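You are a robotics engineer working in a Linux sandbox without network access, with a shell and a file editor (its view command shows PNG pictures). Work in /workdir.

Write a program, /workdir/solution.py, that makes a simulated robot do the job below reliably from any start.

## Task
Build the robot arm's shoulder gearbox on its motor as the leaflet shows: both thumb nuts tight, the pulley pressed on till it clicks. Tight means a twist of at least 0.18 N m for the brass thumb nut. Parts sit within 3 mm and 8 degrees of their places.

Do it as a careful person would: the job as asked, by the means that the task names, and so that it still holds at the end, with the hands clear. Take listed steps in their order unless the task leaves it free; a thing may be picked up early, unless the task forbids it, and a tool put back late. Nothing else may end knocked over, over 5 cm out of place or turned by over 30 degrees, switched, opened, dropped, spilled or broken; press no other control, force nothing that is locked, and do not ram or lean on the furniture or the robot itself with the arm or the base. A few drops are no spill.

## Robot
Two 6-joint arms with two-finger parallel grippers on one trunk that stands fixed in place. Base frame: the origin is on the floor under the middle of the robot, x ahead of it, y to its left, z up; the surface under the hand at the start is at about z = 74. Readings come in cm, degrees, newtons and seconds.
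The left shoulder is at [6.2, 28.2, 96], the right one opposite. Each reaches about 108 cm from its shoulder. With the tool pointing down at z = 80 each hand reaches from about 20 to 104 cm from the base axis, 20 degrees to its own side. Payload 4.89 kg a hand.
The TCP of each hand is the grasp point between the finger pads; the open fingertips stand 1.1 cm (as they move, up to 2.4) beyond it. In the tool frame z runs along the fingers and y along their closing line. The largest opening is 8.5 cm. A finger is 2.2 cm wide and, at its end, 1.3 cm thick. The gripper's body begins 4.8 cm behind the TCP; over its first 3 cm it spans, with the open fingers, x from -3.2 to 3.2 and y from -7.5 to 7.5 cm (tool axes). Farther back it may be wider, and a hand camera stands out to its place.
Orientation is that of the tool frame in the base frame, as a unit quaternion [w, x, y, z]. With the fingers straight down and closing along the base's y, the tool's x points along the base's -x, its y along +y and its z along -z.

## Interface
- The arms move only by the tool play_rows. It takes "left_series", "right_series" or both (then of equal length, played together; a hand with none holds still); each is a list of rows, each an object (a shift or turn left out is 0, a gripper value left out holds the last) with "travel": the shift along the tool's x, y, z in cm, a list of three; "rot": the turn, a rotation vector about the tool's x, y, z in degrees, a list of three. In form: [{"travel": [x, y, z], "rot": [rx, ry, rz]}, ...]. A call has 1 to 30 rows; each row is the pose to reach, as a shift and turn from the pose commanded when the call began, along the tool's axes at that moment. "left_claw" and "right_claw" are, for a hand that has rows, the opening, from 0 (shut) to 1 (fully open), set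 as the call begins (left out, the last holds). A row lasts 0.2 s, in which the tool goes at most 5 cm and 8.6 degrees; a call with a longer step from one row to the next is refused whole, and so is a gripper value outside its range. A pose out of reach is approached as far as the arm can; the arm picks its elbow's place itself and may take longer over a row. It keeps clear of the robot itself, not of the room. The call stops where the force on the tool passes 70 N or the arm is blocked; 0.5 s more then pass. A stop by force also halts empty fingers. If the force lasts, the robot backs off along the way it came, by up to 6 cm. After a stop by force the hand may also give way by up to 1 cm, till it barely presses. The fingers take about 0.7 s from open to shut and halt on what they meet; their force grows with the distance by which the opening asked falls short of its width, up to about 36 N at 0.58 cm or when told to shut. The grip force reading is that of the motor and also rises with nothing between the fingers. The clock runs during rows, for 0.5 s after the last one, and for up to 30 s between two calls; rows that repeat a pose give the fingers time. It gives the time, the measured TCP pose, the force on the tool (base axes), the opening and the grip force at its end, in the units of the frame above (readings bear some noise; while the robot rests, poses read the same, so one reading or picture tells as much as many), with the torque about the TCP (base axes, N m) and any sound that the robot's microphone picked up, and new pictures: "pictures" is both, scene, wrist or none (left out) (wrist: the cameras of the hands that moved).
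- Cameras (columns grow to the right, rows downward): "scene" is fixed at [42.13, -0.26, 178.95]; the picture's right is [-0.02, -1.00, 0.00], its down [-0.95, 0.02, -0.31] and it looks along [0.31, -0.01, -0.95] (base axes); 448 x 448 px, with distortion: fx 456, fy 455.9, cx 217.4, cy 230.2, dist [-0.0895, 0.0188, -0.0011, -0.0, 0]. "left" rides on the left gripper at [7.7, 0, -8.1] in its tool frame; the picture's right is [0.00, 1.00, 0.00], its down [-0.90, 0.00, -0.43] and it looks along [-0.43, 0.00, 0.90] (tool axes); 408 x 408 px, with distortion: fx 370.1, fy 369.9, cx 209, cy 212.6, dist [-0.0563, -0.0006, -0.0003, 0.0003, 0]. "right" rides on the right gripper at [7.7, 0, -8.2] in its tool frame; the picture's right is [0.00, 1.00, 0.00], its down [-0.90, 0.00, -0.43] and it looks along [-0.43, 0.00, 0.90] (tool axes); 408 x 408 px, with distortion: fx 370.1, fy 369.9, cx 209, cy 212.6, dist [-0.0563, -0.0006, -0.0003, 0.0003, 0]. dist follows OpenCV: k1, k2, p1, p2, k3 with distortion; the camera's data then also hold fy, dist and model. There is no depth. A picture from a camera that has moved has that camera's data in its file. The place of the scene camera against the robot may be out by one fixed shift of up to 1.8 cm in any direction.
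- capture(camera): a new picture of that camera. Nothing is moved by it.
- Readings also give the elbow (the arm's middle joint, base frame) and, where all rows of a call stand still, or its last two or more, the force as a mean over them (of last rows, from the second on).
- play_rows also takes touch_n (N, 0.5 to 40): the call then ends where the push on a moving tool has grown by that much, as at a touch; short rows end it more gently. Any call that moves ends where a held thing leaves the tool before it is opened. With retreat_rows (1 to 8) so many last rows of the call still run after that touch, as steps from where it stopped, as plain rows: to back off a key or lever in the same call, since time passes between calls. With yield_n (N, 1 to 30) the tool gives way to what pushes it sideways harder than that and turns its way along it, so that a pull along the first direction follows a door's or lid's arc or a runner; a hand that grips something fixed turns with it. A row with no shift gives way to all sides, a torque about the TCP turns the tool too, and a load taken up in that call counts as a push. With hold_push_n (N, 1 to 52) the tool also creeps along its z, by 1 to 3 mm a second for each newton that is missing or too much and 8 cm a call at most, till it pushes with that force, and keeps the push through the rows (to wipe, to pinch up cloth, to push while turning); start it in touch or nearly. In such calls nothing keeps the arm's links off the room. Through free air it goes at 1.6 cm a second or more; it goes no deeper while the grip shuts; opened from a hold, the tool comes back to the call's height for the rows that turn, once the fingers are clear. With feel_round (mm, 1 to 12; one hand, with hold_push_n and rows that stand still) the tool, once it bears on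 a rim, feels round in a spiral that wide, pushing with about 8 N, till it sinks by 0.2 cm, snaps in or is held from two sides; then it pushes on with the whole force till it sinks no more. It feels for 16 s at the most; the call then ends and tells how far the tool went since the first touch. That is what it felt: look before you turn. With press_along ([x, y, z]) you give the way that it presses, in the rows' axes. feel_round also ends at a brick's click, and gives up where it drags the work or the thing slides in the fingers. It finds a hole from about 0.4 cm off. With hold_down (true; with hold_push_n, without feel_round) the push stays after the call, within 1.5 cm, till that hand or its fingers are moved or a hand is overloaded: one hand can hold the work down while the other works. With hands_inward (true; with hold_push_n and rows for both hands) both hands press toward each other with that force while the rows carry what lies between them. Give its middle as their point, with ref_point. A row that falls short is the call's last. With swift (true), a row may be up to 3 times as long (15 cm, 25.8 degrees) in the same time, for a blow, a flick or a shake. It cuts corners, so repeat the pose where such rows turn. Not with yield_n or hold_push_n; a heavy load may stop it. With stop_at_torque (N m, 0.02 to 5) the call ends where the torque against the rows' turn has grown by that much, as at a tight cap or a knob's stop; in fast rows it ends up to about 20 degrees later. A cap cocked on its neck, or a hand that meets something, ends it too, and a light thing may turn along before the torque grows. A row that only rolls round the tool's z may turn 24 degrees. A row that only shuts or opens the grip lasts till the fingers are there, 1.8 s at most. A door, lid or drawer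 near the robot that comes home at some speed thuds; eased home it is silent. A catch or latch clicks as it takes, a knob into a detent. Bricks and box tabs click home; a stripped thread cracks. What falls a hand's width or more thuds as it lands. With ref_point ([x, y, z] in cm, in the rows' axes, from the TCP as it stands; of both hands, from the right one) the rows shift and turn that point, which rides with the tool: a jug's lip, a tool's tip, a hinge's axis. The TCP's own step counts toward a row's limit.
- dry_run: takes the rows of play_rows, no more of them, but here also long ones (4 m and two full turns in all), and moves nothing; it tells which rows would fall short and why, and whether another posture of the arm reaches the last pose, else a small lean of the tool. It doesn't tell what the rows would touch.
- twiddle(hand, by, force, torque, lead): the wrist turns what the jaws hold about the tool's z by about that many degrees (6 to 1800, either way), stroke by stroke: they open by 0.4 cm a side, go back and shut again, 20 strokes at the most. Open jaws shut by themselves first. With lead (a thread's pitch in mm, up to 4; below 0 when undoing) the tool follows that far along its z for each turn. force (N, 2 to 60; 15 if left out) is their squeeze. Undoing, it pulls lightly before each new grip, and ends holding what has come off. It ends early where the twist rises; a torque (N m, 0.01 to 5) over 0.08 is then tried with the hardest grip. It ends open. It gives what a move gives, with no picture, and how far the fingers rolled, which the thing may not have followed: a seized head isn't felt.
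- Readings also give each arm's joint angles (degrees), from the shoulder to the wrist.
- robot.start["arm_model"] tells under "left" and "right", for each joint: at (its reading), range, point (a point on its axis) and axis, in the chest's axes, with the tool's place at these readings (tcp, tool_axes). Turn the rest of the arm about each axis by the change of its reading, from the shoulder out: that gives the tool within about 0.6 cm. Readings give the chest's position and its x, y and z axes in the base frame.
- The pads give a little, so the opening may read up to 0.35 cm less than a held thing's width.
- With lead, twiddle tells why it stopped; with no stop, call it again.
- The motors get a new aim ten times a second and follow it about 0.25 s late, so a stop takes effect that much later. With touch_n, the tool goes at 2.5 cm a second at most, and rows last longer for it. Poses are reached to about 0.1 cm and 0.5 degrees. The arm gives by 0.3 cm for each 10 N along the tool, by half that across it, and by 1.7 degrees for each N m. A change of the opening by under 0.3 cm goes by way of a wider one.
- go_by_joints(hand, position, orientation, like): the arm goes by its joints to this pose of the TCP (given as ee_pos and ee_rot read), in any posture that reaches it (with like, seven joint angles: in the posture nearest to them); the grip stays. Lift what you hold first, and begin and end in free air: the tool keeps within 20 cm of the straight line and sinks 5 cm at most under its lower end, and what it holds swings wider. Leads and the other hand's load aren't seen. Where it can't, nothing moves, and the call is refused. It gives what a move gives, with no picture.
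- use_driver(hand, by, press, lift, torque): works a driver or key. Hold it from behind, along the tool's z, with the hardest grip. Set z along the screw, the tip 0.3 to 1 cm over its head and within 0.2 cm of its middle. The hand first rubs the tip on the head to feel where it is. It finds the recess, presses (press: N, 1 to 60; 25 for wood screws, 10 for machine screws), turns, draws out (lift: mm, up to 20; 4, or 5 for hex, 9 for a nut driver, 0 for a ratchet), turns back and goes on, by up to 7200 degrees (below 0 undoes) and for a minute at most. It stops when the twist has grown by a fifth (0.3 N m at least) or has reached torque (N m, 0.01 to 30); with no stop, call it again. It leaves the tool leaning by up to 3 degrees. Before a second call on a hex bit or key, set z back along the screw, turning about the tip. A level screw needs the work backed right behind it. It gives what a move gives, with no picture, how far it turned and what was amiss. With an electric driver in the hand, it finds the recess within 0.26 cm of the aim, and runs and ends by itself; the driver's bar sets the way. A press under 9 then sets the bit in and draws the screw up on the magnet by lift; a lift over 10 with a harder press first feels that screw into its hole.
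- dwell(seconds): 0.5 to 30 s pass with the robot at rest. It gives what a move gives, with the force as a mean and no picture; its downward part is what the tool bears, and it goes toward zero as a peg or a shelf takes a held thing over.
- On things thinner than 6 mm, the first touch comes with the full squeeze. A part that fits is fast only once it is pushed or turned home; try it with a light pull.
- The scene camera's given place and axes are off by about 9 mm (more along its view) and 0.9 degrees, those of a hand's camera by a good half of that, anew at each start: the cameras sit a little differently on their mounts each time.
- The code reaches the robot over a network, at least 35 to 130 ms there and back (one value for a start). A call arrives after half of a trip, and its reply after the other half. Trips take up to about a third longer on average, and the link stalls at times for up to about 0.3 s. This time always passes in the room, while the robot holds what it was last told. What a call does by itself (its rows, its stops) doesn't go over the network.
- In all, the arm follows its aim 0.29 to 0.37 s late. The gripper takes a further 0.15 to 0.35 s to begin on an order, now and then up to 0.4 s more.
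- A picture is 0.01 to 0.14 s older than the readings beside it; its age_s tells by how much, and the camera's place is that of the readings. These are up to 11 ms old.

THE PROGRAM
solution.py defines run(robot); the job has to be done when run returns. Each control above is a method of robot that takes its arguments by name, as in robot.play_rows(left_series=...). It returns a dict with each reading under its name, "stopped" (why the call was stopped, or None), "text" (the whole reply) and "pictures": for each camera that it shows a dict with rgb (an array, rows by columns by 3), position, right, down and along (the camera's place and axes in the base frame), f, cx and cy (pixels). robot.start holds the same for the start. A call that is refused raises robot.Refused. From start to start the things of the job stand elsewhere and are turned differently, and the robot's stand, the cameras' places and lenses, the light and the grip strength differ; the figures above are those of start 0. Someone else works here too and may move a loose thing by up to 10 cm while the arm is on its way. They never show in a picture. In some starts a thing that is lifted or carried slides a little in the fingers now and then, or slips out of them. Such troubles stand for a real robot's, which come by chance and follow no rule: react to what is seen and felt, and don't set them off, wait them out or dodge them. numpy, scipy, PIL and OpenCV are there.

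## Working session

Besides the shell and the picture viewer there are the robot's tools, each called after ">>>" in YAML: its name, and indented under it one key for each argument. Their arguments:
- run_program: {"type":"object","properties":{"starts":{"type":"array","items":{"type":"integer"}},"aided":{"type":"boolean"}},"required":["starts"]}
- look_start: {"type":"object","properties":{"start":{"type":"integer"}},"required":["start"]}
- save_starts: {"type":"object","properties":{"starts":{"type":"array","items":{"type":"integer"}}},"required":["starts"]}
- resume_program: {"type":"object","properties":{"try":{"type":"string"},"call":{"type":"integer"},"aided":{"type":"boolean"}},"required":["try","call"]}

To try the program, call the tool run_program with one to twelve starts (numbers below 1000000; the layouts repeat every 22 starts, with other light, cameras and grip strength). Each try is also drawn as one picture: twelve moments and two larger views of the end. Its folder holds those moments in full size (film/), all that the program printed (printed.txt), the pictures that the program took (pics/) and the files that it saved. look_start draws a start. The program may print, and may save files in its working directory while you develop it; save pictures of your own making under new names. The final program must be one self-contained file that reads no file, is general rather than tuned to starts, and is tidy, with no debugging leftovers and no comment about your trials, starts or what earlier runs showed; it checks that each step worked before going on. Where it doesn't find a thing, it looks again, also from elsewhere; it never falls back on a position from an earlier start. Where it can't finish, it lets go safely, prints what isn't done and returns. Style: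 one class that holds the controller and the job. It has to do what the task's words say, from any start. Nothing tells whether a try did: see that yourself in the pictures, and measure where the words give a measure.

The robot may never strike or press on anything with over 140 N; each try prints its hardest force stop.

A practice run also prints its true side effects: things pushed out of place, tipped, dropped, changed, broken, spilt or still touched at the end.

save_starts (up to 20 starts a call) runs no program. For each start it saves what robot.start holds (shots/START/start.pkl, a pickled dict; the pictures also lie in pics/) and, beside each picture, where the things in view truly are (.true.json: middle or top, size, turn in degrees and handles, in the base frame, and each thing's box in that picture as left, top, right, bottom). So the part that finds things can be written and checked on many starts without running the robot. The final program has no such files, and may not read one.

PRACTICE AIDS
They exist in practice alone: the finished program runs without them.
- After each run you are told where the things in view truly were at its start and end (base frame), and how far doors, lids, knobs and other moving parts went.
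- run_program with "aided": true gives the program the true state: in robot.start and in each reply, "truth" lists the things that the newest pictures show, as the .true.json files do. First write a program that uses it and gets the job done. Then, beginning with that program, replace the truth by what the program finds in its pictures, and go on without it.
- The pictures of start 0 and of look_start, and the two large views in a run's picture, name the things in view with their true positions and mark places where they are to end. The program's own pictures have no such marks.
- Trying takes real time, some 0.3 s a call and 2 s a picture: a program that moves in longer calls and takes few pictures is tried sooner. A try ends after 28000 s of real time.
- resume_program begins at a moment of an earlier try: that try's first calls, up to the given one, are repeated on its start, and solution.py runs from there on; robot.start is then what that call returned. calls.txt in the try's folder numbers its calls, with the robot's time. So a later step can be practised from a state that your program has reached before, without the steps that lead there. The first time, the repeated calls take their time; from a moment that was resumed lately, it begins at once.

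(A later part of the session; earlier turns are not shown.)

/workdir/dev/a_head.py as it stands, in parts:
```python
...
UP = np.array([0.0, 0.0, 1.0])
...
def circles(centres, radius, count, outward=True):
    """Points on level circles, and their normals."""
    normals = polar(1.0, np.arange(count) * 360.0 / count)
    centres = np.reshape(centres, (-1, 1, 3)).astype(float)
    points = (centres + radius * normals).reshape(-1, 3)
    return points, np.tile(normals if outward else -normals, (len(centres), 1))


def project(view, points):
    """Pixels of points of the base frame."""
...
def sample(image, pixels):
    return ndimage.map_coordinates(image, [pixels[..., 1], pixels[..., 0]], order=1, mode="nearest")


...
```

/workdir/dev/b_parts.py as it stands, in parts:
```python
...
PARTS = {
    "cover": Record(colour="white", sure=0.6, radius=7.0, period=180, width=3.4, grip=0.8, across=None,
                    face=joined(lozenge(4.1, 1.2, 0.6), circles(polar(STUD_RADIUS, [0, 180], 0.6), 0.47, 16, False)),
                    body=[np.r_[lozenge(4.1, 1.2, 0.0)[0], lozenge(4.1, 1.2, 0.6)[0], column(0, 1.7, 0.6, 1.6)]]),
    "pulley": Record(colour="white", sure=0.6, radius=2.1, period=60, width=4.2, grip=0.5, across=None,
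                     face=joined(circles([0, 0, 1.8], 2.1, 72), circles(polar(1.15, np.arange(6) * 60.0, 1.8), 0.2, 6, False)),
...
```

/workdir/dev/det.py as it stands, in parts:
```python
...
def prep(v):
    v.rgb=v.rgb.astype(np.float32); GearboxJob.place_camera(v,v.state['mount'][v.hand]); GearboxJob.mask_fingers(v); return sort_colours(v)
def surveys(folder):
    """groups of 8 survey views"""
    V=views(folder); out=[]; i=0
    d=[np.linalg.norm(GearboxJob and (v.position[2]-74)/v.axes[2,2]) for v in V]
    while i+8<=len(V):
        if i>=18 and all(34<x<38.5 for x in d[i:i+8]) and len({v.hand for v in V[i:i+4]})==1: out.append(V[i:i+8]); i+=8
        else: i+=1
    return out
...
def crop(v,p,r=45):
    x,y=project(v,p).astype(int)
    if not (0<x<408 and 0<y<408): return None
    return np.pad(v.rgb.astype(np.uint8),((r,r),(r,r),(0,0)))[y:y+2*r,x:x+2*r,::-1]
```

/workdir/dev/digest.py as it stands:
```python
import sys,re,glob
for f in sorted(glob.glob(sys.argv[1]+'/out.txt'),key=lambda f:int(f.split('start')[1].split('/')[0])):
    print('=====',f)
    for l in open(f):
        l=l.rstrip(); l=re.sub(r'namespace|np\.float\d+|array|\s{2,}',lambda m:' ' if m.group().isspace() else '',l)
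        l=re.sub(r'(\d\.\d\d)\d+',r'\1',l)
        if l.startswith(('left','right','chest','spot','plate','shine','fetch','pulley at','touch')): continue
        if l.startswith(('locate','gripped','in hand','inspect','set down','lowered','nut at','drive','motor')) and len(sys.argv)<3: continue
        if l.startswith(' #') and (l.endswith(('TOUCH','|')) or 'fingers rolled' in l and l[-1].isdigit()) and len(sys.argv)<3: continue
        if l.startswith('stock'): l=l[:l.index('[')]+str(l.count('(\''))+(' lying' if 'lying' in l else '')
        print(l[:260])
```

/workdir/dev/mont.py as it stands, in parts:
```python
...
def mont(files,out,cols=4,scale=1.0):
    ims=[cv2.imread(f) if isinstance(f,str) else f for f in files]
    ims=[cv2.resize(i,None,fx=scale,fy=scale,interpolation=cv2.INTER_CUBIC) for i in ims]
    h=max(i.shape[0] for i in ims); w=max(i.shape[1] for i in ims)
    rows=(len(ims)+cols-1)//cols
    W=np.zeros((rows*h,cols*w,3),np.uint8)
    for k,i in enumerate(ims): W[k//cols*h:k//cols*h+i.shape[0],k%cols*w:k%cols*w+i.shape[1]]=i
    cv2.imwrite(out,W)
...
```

```bash
cd /workdir/dev && cat > t7.py <<'E'
exec(open('det.py').read())
ims=[]
for st,p,kind in ((3,[62,2.3],'pin'),(9,[67,-1.5],'pin'),(14,[77.9,-11.5],'pin'),(3,[69.9,6],'pin'),(3,[63.7,-21.3],'nut'),(2,[76.1,9.5],'disc')):
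    S=surveys(f'../runs/020_start{st}'); V=[prep(v) for v in S[0]]; c=np.r_[p,74.0]
    row=[]
    for v in V:
        im=crop(v,c+1.5*UP,40)
        if im is not None:
            row.append(im)
            z=PARTS[kind].face[0][0,2]
            q=project(v,c+z*UP); ring=project(v,circles(c+z*UP,0.85 if kind=='pin' else 1.0,8)[0])
            print(st,kind,[round(float(sample(v.rgb[...,k],q[None])[0])) for k in range(3)],sample(v.rgb[...,0],ring).round(),v.position)
    ims+= (row+[np.zeros((80,80,3),np.uint8)]*4)[:4]
mont(ims,'/tmp/m.png',4,2.6)
E
python t7.py
```

```text
3 pin [254, 254, 254] [129. 130. 127. 123. 140. 140. 105. 117.] [ 52.13  -5.09 103.3 ]
3 pin [166, 167, 170] [123. 123. 111. 123. 133. 119. 158. 125.] [ 52.35  16.83 102.94]
9 pin [246, 248, 255] [ 87.  84.  81.  79. 102.  85.  83.  86.] [ 57.12  -2.16 103.25]
14 pin [178, 175, 174] [ 96.  74.  59.  84.  85.  84. 182. 100.] [ 57.02   8.1  103.32]
14 pin [155, 155, 149] [87. 72. 58. 85. 78. 82. 52. 68.] [ 57.12 -13.96 103.26]
3 pin [198, 203, 202] [125. 129. 129. 129.  93.  88. 121. 123.] [ 52.13  -5.09 103.3 ]
3 pin [175, 176, 174] [116. 117. 113.  87.  89. 120. 124. 122.] [ 52.35  16.83 102.94]
3 nut [72, 43, 0] [155. 158. 158. 156. 153. 151. 148. 151.] [ 52.13  -5.09 103.3 ]
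3 nut [60, 43, 21] [247. 248. 250. 250. 251. 251. 250. 249.] [ 52.09 -28.79 103.33]
2 disc [80, 81, 95] [138. 136. 168. 198. 194. 187. 141. 145.] [ 57.07  -1.85 103.4 ]
2 disc [56, 61, 74] [154. 164. 151. 123. 121.  87. 106. 119.] [ 56.91  19.62 103.31]
```

View /tmp/m.png

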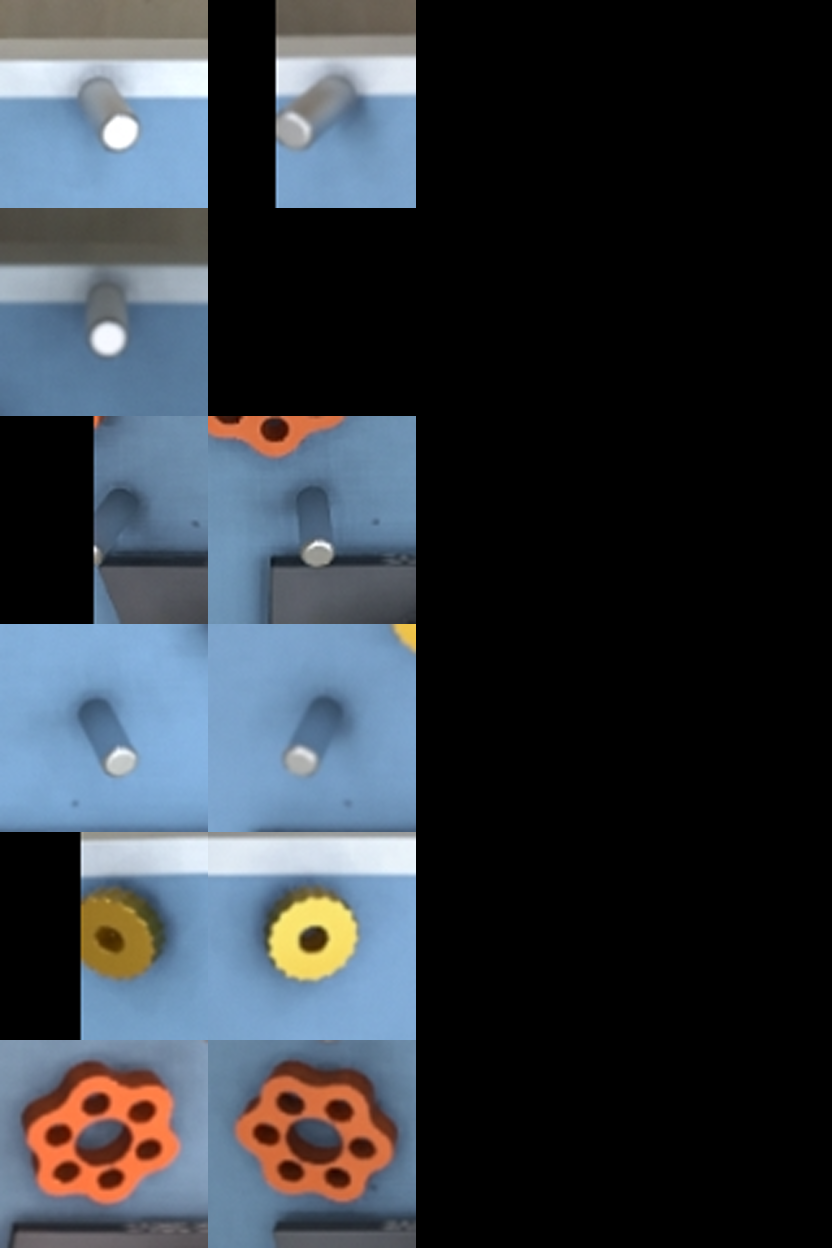

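```bash
cd /workdir/dev && python digest.py '../runs/020_start*' all | grep -E "=====|in hand" | awk '{printf "%s\n",$0}' | cut -c1-90 | sed 's/in hand //' | paste - - | column -t -s$'\t' | head -140
```

```text
bash: column: command not found
```

```bash
cd /workdir/dev && python digest.py '../runs/020_start*' all | grep -E -B2 -A6 "MISHAP" | cut -c1-200 | grep -v "no pin is" | head -120; cat ../runs/020_start0/printed.txt | head; tail -30 ../runs/020_start0/calls.txt
```

```text
locate 505 [93.04 14.97 73.99 ] (kind='bearing', place=([93.02, 14.93 , 73.99 ]), yaw=(3.93e-10), score=(0.99), share=(1.0))
missed 0.0
MISHAP 512 the fingers missed the bearing
stock set() 2
locate 540 [97.65 20.99 73.99 ] (kind='bearing', place=([97.65, 21.04, 73.99 ]), yaw=(-1.33e-10), score=(0.98), share=(1.0))
gripped 548 bearing 1.97 [ 0.49 -0.01 3.05 ] [ 0.4 -0.1 -0.2]
 #556 t=1148.4 play_rows l {'touch_n': 3.0} pos=[92.89, 18.04, 77.1] F=[-0.2, 0.4, 1.7] T=[-0.01, 0.01, -0.02] w=1.97 | stopped in row 3 (left hand): TOUCH
set down 556 bearing [93.00 17.99 73.99 ] [-0.09 0.02 0.02 ] [-15.08 -9.86 -0.19]
locate 563 [92.91 18.02 73.99 ] (kind='bearing', place=([92.94, 18.04, 73.99 ]), yaw=(8.12e-11), score=(0.99), share=(1.0))
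gripped 569 bearing 1.98 [-0.01 -0.07 2.85 ] [ 0.8 0.4 -1.1]
in hand 570 bearing [ 0.04 -0.00 -0. ] 0.85 0.77 0.0 1.98
MISHAP 571 the hand has no room at the seat of the bearing
 #579 t=1180.5 play_rows l {'touch_n': 3.0} pos=[93.02, 15.02, 76.84] F=[-0.2, -0.2, 0.2] T=[0.0, 0.01, 0.0] w=1.98 | stopped in row 3 (left hand): TOUCH
set down 579 bearing [93.00 14.99 73.99 ] [0.03 0.02 0. ] [-25.29 -0.06 0.24]
locate 586 [93.04 15.02 73.99 ] (kind='bearing', place=([92.99, 14.97, 73.99 ]), yaw=(-3.02e-10), score=(0.98), share=(1.0))
gripped 592 bearing 2.02 [0.08 0.02 2.92 ] [-0.2 0. 0.8]
in hand 593 bearing [ 0.06 -0.01 0. ] 0.83 0.75 0.0 2.02
in hand 598 bearing [ 0.03 -0.01 0. ] 0.65 0.75 0.0 2.02
--
locate 645 [98.15 1.65 73.97] (kind='pulley', place=([98.15, 1.64, 73.97]), yaw=(21.71), score=(0.96), share=(0.98))
missed 0.0
MISHAP 654 the fingers missed the pulley
stock set() 1
locate 682 [99.65 8.70 73.97] (kind='pulley', place=([99.58, 8.66, 73.97]), yaw=(22.14), score=(0.94), share=(0.98))
gripped 690 pulley 4.2 [-0.72 0.01 2.84] [-0.5 0.3 0.6]
 #697 t=1441.6 play_rows l {'touch_n': 3.0} pos=[93.65, 30.26, 76.9] F=[-1.1, 0.4, 1.3] T=[0.0, 0.02, -0.02] w=4.2 | stopped in row 3 (left hand): TOUCH
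set down 697 pulley [93.50 30.00 73.97] [ 0.04 -0.04 0.01] [73.01 20.46 0.24]
locate 704 [93.54 29.96 73.97] (kind='pulley', place=([93.58, 30.00, 73.97]), yaw=(15.05), score=(0.91), share=(0.98))
--
locate 92 [84.61 -4.33 73.99] (kind='bearing', place=([84.57, -4.31, 73.99]), yaw=(1.12e-10), score=(0.99), share=(1.0))
missed 0.0
MISHAP 99 the fingers missed the bearing
locate 125 [ 63.61 -21.13 73.99] (kind='nut', place=([ 63.76, -21.31, 73.99]), yaw=(-1.39e-09), score=(0.96), share=(1.0))
locate 129 [ 97.96 -15.13 73.99] (kind='lying pin', place=([ 97.75, -16.19, 73.99]), yaw=(82.70), score=(0.62), share=(0.62))
stock set() 15 lying
locate 134 [88.66 24.16 73.99] (kind='bearing', place=([88.59, 24.07, 73.99]), yaw=(4.87e-10), score=(0.96), share=(1.0))
gripped 140 bearing 2.02 [ 0.08 -0.02 2.93] [0.4 0.2 0.5]
in hand 141 bearing [ 0.08 -0.02 -0.00] 0.83 0.61 -0.0 2.02
--
lowered 411 pin [-0.03 0.01 -0.03 ] [-1. -1.1 6.8] [30.12 0.08 0.14 ] 28.6
inspect 416 pin [-0.02 -0.02 0. ] 0.0 1.0 0.96
locate 444 [ 63.61 -21.28 73.99] (kind='nut', place=([ 63.75, -21.30, 73.99]), yaw=(-2.15e-10), score=(0.98), share=(1.0))
locate 448 [ 97.96 -15.13 73.99] (kind='lying pin', place=([ 97.89 , -15.06, 73.99]), yaw=(82.53), score=(0.62), share=(0.62))
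stock set() 7 lying
locate 476 [ 63.61 -21.28 73.99] (kind='nut', place=([ 63.75, -21.31, 73.99]), yaw=(8.35e-11), score=(0.90), share=(1.0))
locate 480 [ 98.26 -12.73 73.99] (kind='lying pin', place=([ 98.05 , -13.92 , 73.99]), yaw=(82.67), score=(0.62), share=(0.62))
stock set() 7 lying
locate 508 [ 63.61 -21.28 73.99] (kind='nut', place=([ 63.77, -21.32, 73.99]), yaw=(1.85e-10), score=(0.99), share=(1.0))
locate 512 [ 97.81 -15.88 73.99] (kind='lying pin', place=([ 97.78, -15.85, 73.99]), yaw=(82.68), score=(0.62), share=(0.62))
stock set() 7 lying
Traceback (most recent call last):
 File "solution.py", line 1247, in run
 try: experiment(j)
 ~~~~~~~~~~^^^
 File "solution.py", line 1251, in experiment
 j.build()
--
locate 405 [70.85 9.31 73.98] (kind='rotor', place=([71.01, 9.29, 73.98]), yaw=(2.24e-10), score=(0.88), share=(0.89))
missed 0.0
MISHAP 412 the fingers missed the rotor
stock set() 6
locate 440 [75.20 6.76 73.98] (kind='rotor', place=([75.39, 6.71, 73.98]), yaw=(-4.25e-10), score=(0.87), share=(0.89))
gripped 446 rotor 1.2 [ 0.06 -0.03 4.96] [ 0.1 -0.1 1.4]
in hand 447 rotor [ 0.31 0.06 -0. ] 0.48 0.41 -0.0 1.2
drive pins 453 26.0 1.22
in hand 458 rotor [ 0.34 0.06 -0.00] 0.47 0.43 -0.0 1.2
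--
lowered 432 pin [-0.00 0.01 -0.01 ] [ 0.6 -0.3 2.6] [19.81 -0.49 0.14] 59.2
inspect 437 pin [-0.04 0.00 0. ] 0.0 1.0 1.0
locate 466 [105.33 44.40 73.98] (kind='lying pin', place=([105.35, 44.42, 73.98]), yaw=(96.56), score=(0.50), share=(0.65))
stock set() 7 lying
locate 494 [105.33 44.40 73.98] (kind='lying pin', place=([105.33, 44.40, 73.98]), yaw=(96.90), score=(0.50), share=(0.65))
stock set() 7 lying
locate 522 [120.48 47.40 73.98] (kind='lying pin', place=([121.18, 48.23 , 73.98]), yaw=(55.52), score=(0.34), share=(0.28))
locate 526 [105.33 44.40 73.98] (kind='lying pin', place=([105.31, 44.39, 73.98]), yaw=(96.82), score=(0.50), share=(0.68))
stock set() 7 lying
Traceback (most recent call last):
 File "solution.py", line 1247, in run
 try: experiment(j)
 ~~~~~~~~~~^^^
 File "solution.py", line 1251, in experiment
 j.build()
--
gripped 445 cover 3.38 [ 0.31 -0.06 3.29] [-0.4 -0.6 -0.4]
 #447 t=706.7 play_rows r {} pos=[83.67, 13.48, 93.46] F=[0.3, -0.4, -1.0] T=[0.0, 0.0, 0.01] w=0.0 | stopped in row 4 (right hand): the held thing left the tool; the commanded pose is now the measure
MISHAP 447 the cover slipped out of the fingers
stock set() 5
locate 475 [83.89 13.80 74.00] (kind='cover', place=([83.93, 13.77, 74.00]), yaw=(62.96), score=(0.99), share=(1.0))
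gripped 483 cover 3.4 [0.39 0.01 3.34] [ 0.4 -0.3 0.6]
 #491 t=791.3 play_rows r {'touch_n': 3.0} pos=[76.81, 14.91, 77.33] F=[1.6, -0.9, 0.2] T=[-0.04, 0.01, 0.03] w=3.4 | stopped in row 3 (right hand): TOUCH
set down 491 cover [76.99 15.00 74.00] [-0.01 -0.00 -0.03 ] [ 27.04 -10.01 -0.04]
locate 498 [76.98 14.99 74.00] (kind='cover', place=([76.98 , 15.00, 74.00]), yaw=(60.04), score=(0.99), share=(0.96))
--
gripped 593 bearing 1.93 [-0.05 0.03 2.80] [-0.1 1.2 0.6]
in hand 594 bearing [-0.02 0.00 0. ] 0.65 0.5 -0.0 1.93
MISHAP 595 the hand has no room at the seat of the bearing
 #603 t=1287.0 play_rows l {'touch_n': 3.0} pos=[73.91, -1.52, 76.84] F=[-0.1, -0.5, 1.1] T=[-0.01, 0.0, 0.0] w=1.93 | stopped in row 3 (left hand): TOUCH
set down 603 bearing [74.00 -1.50 74.01] [-0.05 -0.04 0.02 ] [-30.15 0.08 -0.14]
locate 610 [73.94 -1.55 74.01] (kind='bearing', place=([73.98, -1.57, 74.01]), yaw=(2.20e-10), score=(0.94), share=(1.0))
gripped 616 bearing 2.01 [-0.05 0.02 2.94] [ 0.5 0.7 -0.9]
in hand 617 bearing [-0.01 0.01 -0. ] 0.76 0.63 0.0 2.01
in hand 622 bearing [-0.05 0.01 -0. ] 0.70 0.61 -0.0 2.01
661 1302.3 s play_rows
662 1303.7 s play_rows
663 1304.9 s play_rows
664 1306.2 s play_rows
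665 1307.5 s play_rows
666 1308.7 s play_rows
667 1310.0 s play_rows
668 1311.3 s play_rows
669 1312.7 s play_rows
670 1314.9 s play_rows
671 1317.2 s play_rows
672 1319.5 s play_rows
673 1321.6 s play_rows
674 1322.9 s play_rows
675 1323.7 s play_rows
676 1325.0 s play_rows
677 1326.2 s play_rows
678 1328.5 s play_rows
679 1330.0 s play_rows
680 1330.8 s play_rows
681 1332.1 s play_rows
682 1333.4 s play_rows
683 1334.6 s play_rows
684 1335.9 s play_rows
685 1338.2 s play_rows
686 1339.8 s play_rows
687 1340.7 s play_rows
688 1341.6 s play_rows
689 1342.8 s play_rows
690 1346.2 s play_rows
```

```bash
cd /workdir/dev && python digest.py '../runs/020_start*' all | grep -E "=====|in hand" | cut -c1-80 | sed 's/in hand //; s/ -\?0\. *\]/]/' | paste - - | head -130
```

```text
===== ../runs/020_start0/out.txt	89 bearing [ 0.05 -0.01] 0.68 0.69 0.0 1.94
94 bearing [-0.03 0.03] 0.57 0.55 0.0 1.94	119 disc [ 0.03 -0.01] 0.37 0.72 0.06 5.08
124 disc [ 0.03 -0.00] 0.33 0.62 0.04 5.08	148 pin [ 0.00 -0.00] 0.74 0.43 0.0 1.19
153 pin [-0.51 -0.00 0.00] 0.26 0.28 0.0 1.19	178 pin [-0.02 -0.03] 0.88 0.37 0.0 1.18
183 pin [ 0.88 -0.04 0.00] 0.06 0.28 0.0 1.18	208 pin [-0.02 -0.11 -0.00] 0.82 0.25 -0.0 1.2
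213 pin [ 0.00 -0.09 -0.00] 0.44 0.31 -0.0 1.2	238 pin [ 0.02 0.02] 0.86 0.43 0.0 1.2
243 pin [-0.00 -0.01] 0.45 0.31 0.0 1.2	268 pin [-0.00 -0.00] 0.72 0.28 -0.0 1.16
273 pin [-0.01 -0.04 -0.00] 0.04 0.43 0.0 1.16	299 pin [-0.06 0.06] 0.98 0.40 0.0 1.2
304 pin [-0.87 0.03 -0.00] 0.69 0.21 0.0 1.2	329 pin [-0.08 0.07] 0.99 0.37 0.0 1.2
334 pin [-0.75 -0.24 -0.00] 0.58 0.31 -0.0 1.2	362 rotor [ 0.34 0.00 -0.00] 0.48 0.45 -0.0 1.23
373 rotor [ 0.36 0.02 -0.00] 0.47 0.43 0.0 1.23	397 cover [ 0.05 0.02] 0.84 0.52 0.19 3.29
402 cover [ 0.06 0.04] 0.77 0.48 0.22 3.29	430 nut [ 0.06 -0.01] 0.95 0.47 0.0 2.74
435 nut [ 0.29 0.06 -0.00] 0.90 0.14 -0.0 2.74	459 nut [ 0.01 -0.00] 0.95 0.5 0.0 2.8
464 nut [ 0.01 -0.00] 0.92 0.47 -0.0 2.8	570 bearing [ 0.04 -0.00] 0.85 0.77 0.0 1.98
593 bearing [ 0.06 -0.01] 0.83 0.75 0.0 2.02	598 bearing [ 0.03 -0.01] 0.65 0.75 0.0 2.02
656 pulley [ 0.04 -0.01] 0.64 0.61 0.39 4.15	661 pulley [ 0.03 -0.01] 0.28 0.38 0.32 4.15
===== ../runs/020_start1/out.txt	89 bearing [ 0.00 -0.00] 0.84 0.52 -0.0 2.01
94 bearing [ 0.08 -0.02 0.00] 0.88 0.66 -0.0 2.01	143 disc [ 0.02 -0.00] 0.34 0.61 -0.20 5.09
148 disc [0.02 0.00] 0.33 0.63 -0.02 5.09	328 pin [-0.06 0.07] 0.97 0.40 -0.0 1.19
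333 pin [ 0.84 -0.01 -0.00] 0.20 0.25 -0.0 1.19	358 pin [-0.01 0.03] 0.82 0.34 -0.0 1.22
363 pin [-0.03 -0.04] 0.99 0.90 0.0 1.22	388 pin [-0.09 -0.05] 0.84 0.31 -0.0 1.19
393 pin [-0.02 0.04] 0.56 0.28 0.0 1.19	418 pin [-0.03 0.10 -0.00] 0.74 0.28 -0.0 1.17
423 pin [-0. 0.05] 0.71 0.34 -0.0 1.17	449 pin [-0.02 -0.04] 0.95 0.37 -0.0 1.23
454 pin [-0.01 -0.02] 0.99 1.0 0.0 1.23	502 pin [-0.03 0.04] 0.99 0.53 0.0 1.19
507 pin [-0.07 0.03] 0.82 0.28 0.0 1.19	556 pin [-0.05 0.10] 0.94 0.31 -0.0 1.19
561 pin [-0.91 -0.43 0.00] 0.52 0.53 0.0 1.19	590 rotor [ 0.34 -0.02] 0.51 0.45 0.0 1.18
601 rotor [ 0.33 -0.00] 0.49 0.45 -0.0 1.18	625 cover [ 0.00 -0.03] 0.58 0.37 0.16 3.28
630 cover [ 0.03 -0.10] 0.55 0.4 -0.54 3.28	657 nut [ 0.04 -0.01] 0.94 0.37 0.0 2.8
662 nut [ 0.27 -0.00] 0.86 0.16 -0.0 2.8	709 nut [ 0.00 -0.00] 0.96 0.37 -0.0 2.73
714 nut [ 0.13 -0.03 0.00] 0.92 0.22 0.0 2.73	740 bearing [ 0.01 0.00] 0.63 0.83 -0.0 2.01
745 bearing [-0.00 0.00] 0.59 0.80 0.0 2.01	802 pulley [-0.03 -0.00] 0.51 0.61 0.22 4.16
807 pulley [-0.05 0.00] 0.53 0.36 0.38 4.16	===== ../runs/020_start2/out.txt
144 bearing [0.01 0.01] 0.83 0.72 0.0 2.01	149 bearing [0.01 0.01] 0.63 0.83 -0.0 2.01
174 disc [ 0.02 0.01] 0.40 0.66 -0.18 5.08	179 disc [ 0.02 0.02] 0.39 0.65 -0.14 5.08
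203 pin [-0.03 0.03] 0.92 0.46 0.0 1.2	208 pin [-0.02 0.03] 0.96 0.62 0.0 1.2
233 pin [0.01 0.02] 0.94 0.37 -0.0 1.22	238 pin [ 0.8 -0.00 0.00] 0.18 0.25 0.0 1.22
263 pin [-0.05 0.13 0.00] 0.96 0.34 0.0 1.21	268 pin [-0.07 0.12 0.00] 0.60 0.34 0.0 1.21
293 pin [-0.11 -0.07 0.00] 0.95 0.34 0.0 1.23	298 pin [-0.12 -0.03] 0.62 0.31 0.0 1.23
323 pin [-0.03 0.00] 0.81 0.31 -0.0 1.21	328 pin [ 0.75 -0.04 0.00] 0.20 0.18 0.0 1.21
376 pin [-0.10 -0.03] 0.84 0.31 0.0 1.17	381 pin [-0.08 0.08 -0.00] 0.52 0.46 -0.0 1.17
429 pin [-0.05 -0.01] 0.93 0.43 -0.0 1.22	434 pin [-0.97 -0.05 -0.00] 0.4 0.31 0.0 1.22
461 rotor [ 0.29 0.00] 0.48 0.41 -0.0 1.2	472 rotor [ 0.27 0.00 -0.00] 0.45 0.41 0.0 1.2
496 cover [ 0.08 0.01] 0.9 0.47 -0.04 3.31	501 cover [ 0.14 -0.04 -0.00] 0.81 0.52 -0.41 3.31
529 nut [0.02 0.01] 0.96 0.41 0.0 2.77	534 nut [0.03 0.02] 0.92 0.41 -0.0 2.77
583 nut [-0.00 0.01] 0.92 0.39 0.0 2.72	588 nut [ 0.01 0.00] 0.87 0.37 0.0 2.72
613 bearing [ 0.00 0.01] 0.84 0.72 0.0 1.96	618 bearing [-0.01 0.01] 0.75 0.75 -0.0 1.96
711 pulley [0.00 0.00] 0.66 0.62 0.01 4.17	716 pulley [0.00 0.00] 0.43 0.42 -0.00 4.17
===== ../runs/020_start3/out.txt	141 bearing [ 0.08 -0.02 -0.00] 0.83 0.61 -0.0 2.02
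146 bearing [ 0.02 -0.02] 0.61 0.5 0.0 1.95	193 disc [0.09 0.00 0.00] 0.42 0.62 -0.40 5.08
198 disc [ 0.09 -0.00 0.00] 0.38 0.61 -0.44 5.08	222 pin [ 0.02 -0.05] 0.97 0.43 -0.0 1.22
227 pin [ 0.90 -0.25 -0.00] 0.18 0.21 0.0 1.22	252 pin [-0.02 -0.06] 0.98 0.43 -0.0 1.24
257 pin [ 0.06 0.05] 0.16 0.34 0.0 1.24	282 pin [-0.03 0.07 0.00] 0.91 0.28 0.0 1.21
287 pin [-0.01 0.04] 0.63 0.40 0.0 1.21	312 pin [-0.01 -0.00] 0.93 0.40 -0.0 1.16
317 pin [ 0.03 0.05] 0.67 0.28 -0.0 1.16	365 pin [-0.03 0.02] 0.97 0.43 -0.0 1.17
370 pin [ 0.72 -0.20 -0.00] 0.17 0.12 -0.0 1.17	396 pin [ 0.03 -0.05] 0.96 0.43 0.0 1.2
401 pin [-0.03 0.03] 0.81 0.5 -0.0 1.2	===== ../runs/020_start7/out.txt
95 bearing [0.01 0.02] 0.46 0.61 -0.0 1.96	100 bearing [ 0.02 0.05] 0.58 0.61 -0.0 1.96
125 disc [ 0.05 0.06] 0.40 0.57 0.12 5.1	130 disc [0.07 0.06] 0.41 0.63 0.05 5.1
154 pin [-0. 0.11 -0.00] 0.71 0.46 0.0 1.2	159 pin [-1.04 0.02 -0.00] 0.35 0.28 0.0 1.2
184 pin [-0.1 0.12 0.00] 0.74 0.31 0.0 1.24	189 pin [0.02 0.02] 0.21 0.28 0.0 1.24
214 pin [-0.07 0.12] 0.62 0.34 0.0 1.21	219 pin [-0.08 0.04] 0.29 0.37 0.0 1.21
244 pin [-0.06 0.12] 0.75 0.43 -0.0 1.17	249 pin [-0.04 0.08] 0.51 0.31 0.0 1.17
274 pin [-0.02 0.10] 0.75 0.43 0.0 1.2	279 pin [0.04 0.03] 0.22 0.43 -0.0 1.2
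327 pin [ 0.00 0.03] 0.66 0.37 0.0 1.21	332 pin [0.69 0.20 0.00] 0.15 0.34 -0.0 1.21
380 pin [-0.03 0.11] 0.71 0.43 0.0 1.22	385 pin [-1.02 0.01 -0.00] 0.53 0.28 -0.0 1.22
447 rotor [ 0.31 0.06] 0.48 0.41 -0.0 1.2	458 rotor [ 0.34 0.06 -0.00] 0.47 0.43 -0.0 1.2
504 cover [ 0.01 -0.00] 0.78 0.4 -0.22 3.3	509 cover [0.08 0.01] 0.73 0.46 0.08 3.3
536 nut [0.02 0.05] 0.95 0.47 0.0 2.75	541 nut [0.16 0.05] 0.89 0.22 0.0 2.75
587 nut [0.02 0.04] 0.97 0.41 -0.0 2.78	592 nut [0.02 0.05] 0.94 0.43 -0.0 2.78
617 bearing [-0.01 0.03] 0.73 0.5 0.0 1.98	622 bearing [-0.00 0.04] 0.67 0.80 0.0 1.98
679 pulley [0.02 0.03] 0.38 0.41 0.18 4.14	684 pulley [0.01 0.04] 0.22 0.34 0.17 4.14
===== ../runs/020_start9/out.txt	96 bearing [-0.03 -0.02] 0.9 0.69 -0.0 2.0
101 bearing [-0.04 -0.02] 0.77 0.66 -0.0 2.0	126 disc [-0.01 -0.01] 0.37 0.61 -0.20 5.08
131 disc [-0.01 -0.01] 0.35 0.63 -0.23 5.08	155 pin [-0.02 0.05] 0.82 0.34 -0.0 1.2
160 pin [ 0.00 0.00] 0.96 0.84 0.0 1.2	185 pin [-0.03 0.04] 0.90 0.53 -0.0 1.2
190 pin [-0.02 -0.00] 0.17 0.34 -0.0 1.2	238 pin [0.00 0.02] 0.90 0.5 0.0 1.21
243 pin [-0.00 -0.01] 0.40 0.43 -0.0 1.21	291 pin [-0.01 0.01] 0.94 0.46 -0.0 1.2
296 pin [-0.03 -0.01] 0.43 0.43 -0.0 1.2	344 pin [ 0.00 0.08 -0.00] 0.92 0.46 0.0 1.18
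349 pin [0.75 0.35] 0.17 0.15 -0.0 1.18	418 pin [-0.00 0.02] 0.93 0.43 -0.0 1.2
423 pin [-0.05 0.02] 0.44 0.53 0.0 1.2	===== ../runs/020_start14/out.txt
117 bearing [0.03 0.00] 0.70 0.41 -0.0 1.92	122 bearing [ 0.06 -0.04 0.00] 0.69 0.61 0.0 1.92
147 disc [ 0.02 -0.01] 0.32 0.63 0.14 5.08	152 disc [ 0.02 -0.01] 0.39 0.61 0.18 5.08
176 pin [-0.09 0.02] 0.87 0.46 -0.0 1.19	181 pin [-0.09 0.00] 0.95 0.78 0.0 1.19
203 pin [-0.07 -0.01] 0.80 0.5 -0.0 1.21	208 pin [-0.03 0.05 -0.00] 0.99 0.78 -0.0 1.21
233 pin [-0.06 0.09] 0.93 0.40 0.0 1.19	238 pin [-0.04 0.07] 0.48 0.25 -0.0 1.14
263 pin [-0.08 0.06] 0.76 0.18 -0.0 1.19	268 pin [0.00 0.01] 0.62 0.28 -0.0 1.19
295 pin [-0.03 0.09 0.00] 1.0 0.43 -0.0 1.2	300 pin [ 0.04 -0.01 -0.00] 0.88 0.87 -0.0 1.2
325 pin [-0.03 -0.01] 0.92 0.59 -0.0 1.18	330 pin [-0.01 -0.06] 0.45 0.34 0.0 1.18
377 pin [-0.02 0.04] 0.77 0.37 -0.0 1.17	382 pin [-0.94 -0.02 0.00] 0.52 0.25 -0.0 1.17
409 rotor [ 0.31 -0.03 0.00] 0.51 0.39 -0.0 1.2	420 rotor [ 0.30 -0.03 0.00] 0.46 0.39 0.0 1.2
505 cover [ 0.01 0.06] 0.63 0.48 0.42 3.37	510 cover [ 0.04 0.07 -0.00] 0.61 0.38 0.51 3.37
537 nut [ 0.00 0.01] 0.96 0.37 0.0 2.81	542 nut [0.01 0.00] 0.91 0.43 0.0 2.81
588 nut [-0.03 -0.00] 0.98 0.52 0.0 2.8	593 nut [-0.01 -0.00] 0.94 0.37 -0.0 2.8
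642 bearing [ 0.03 -0.02] 0.69 0.5 -0.0 1.94	647 bearing [ 0.01 -0.01] 0.57 0.52 -0.0 1.94
681 pulley [ 0.01 -0.00] 0.55 0.58 0.31 4.15	686 pulley [-0.00 0.] 0.44 0.41 0.39 4.15
===== ../runs/020_start15/out.txt	96 bearing [-0.00 0.02] 0.67 0.61 0.0 1.91
101 bearing [-0.00 0.01] 0.57 0.55 0.0 1.91	127 disc [ 0.02 0.02] 0.39 0.62 -0.68 5.11
132 disc [ 0.02 0.01] 0.42 0.66 -0.82 5.11	156 pin [-0.08 0.09] 0.93 0.31 0.0 1.2
161 pin [-0.19 0.09 -0.00] 0.97 0.31 0.0 1.2	186 pin [-0.02 0.10] 0.97 0.53 0.0 1.2
191 pin [0.84 0.22 0.00] 0.19 0.25 0.0 1.2	216 pin [-0.05 0.11 -0.00] 0.85 0.43 -0.0 1.2
221 pin [-0.09 0.13 -0.00] 0.89 0.40 0.0 1.2	249 pin [-0.10 0.09 0.01] 0.87 0.28 0.0 1.19
254 pin [-0.09 0.06 0.01] 0.70 0.34 -0.0 1.19	303 pin [-0.05 0.08 0.00] 0.9 0.31 0.0 1.22
308 pin [ 0.55 0.21 -0.00] 0.19 0.21 0.0 1.22	356 pin [-0.06 0.09 -0.00] 0.89 0.25 0.0 1.21
361 pin [-0.05 0.09 -0.00] 0.73 0.53 0.0 1.21	410 pin [-0.00 0.05] 0.65 0.34 -0.0 1.19
415 pin [ 0.98 -0.04 -0.01 ] 0.22 0.28 0.0 1.19	443 rotor [0.30 0.01 0.00] 0.48 0.45 -0.0 1.19
454 rotor [0.31 0.01 0.00] 0.46 0.43 -0.0 1.19	478 cover [ 0.00 0.02] 0.89 0.53 -0.01 3.37
483 cover [ 0.05 -0.02] 0.87 0.5 -0.69 3.37	512 nut [ 0.03 -0.01] 0.92 0.47 -0.0 2.75
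517 nut [ 0.17 -0.03 0.00] 0.92 0.18 0.0 2.75	564 nut [-0.03 0.02] 0.95 0.47 0.0 2.75
569 nut [-0.02 0.01] 0.91 0.41 -0.0 2.75	594 bearing [-0.02 0.00] 0.65 0.5 -0.0 1.93
617 bearing [-0.01 0.01] 0.76 0.63 0.0 2.01	622 bearing [-0.05 0.01] 0.70 0.61 -0.0 2.01
679 pulley [-0.03 0.02] 0.62 0.48 0.59 4.16	684 pulley [-0.04 0.02] 0.42 0.53 0.61 4.16
```

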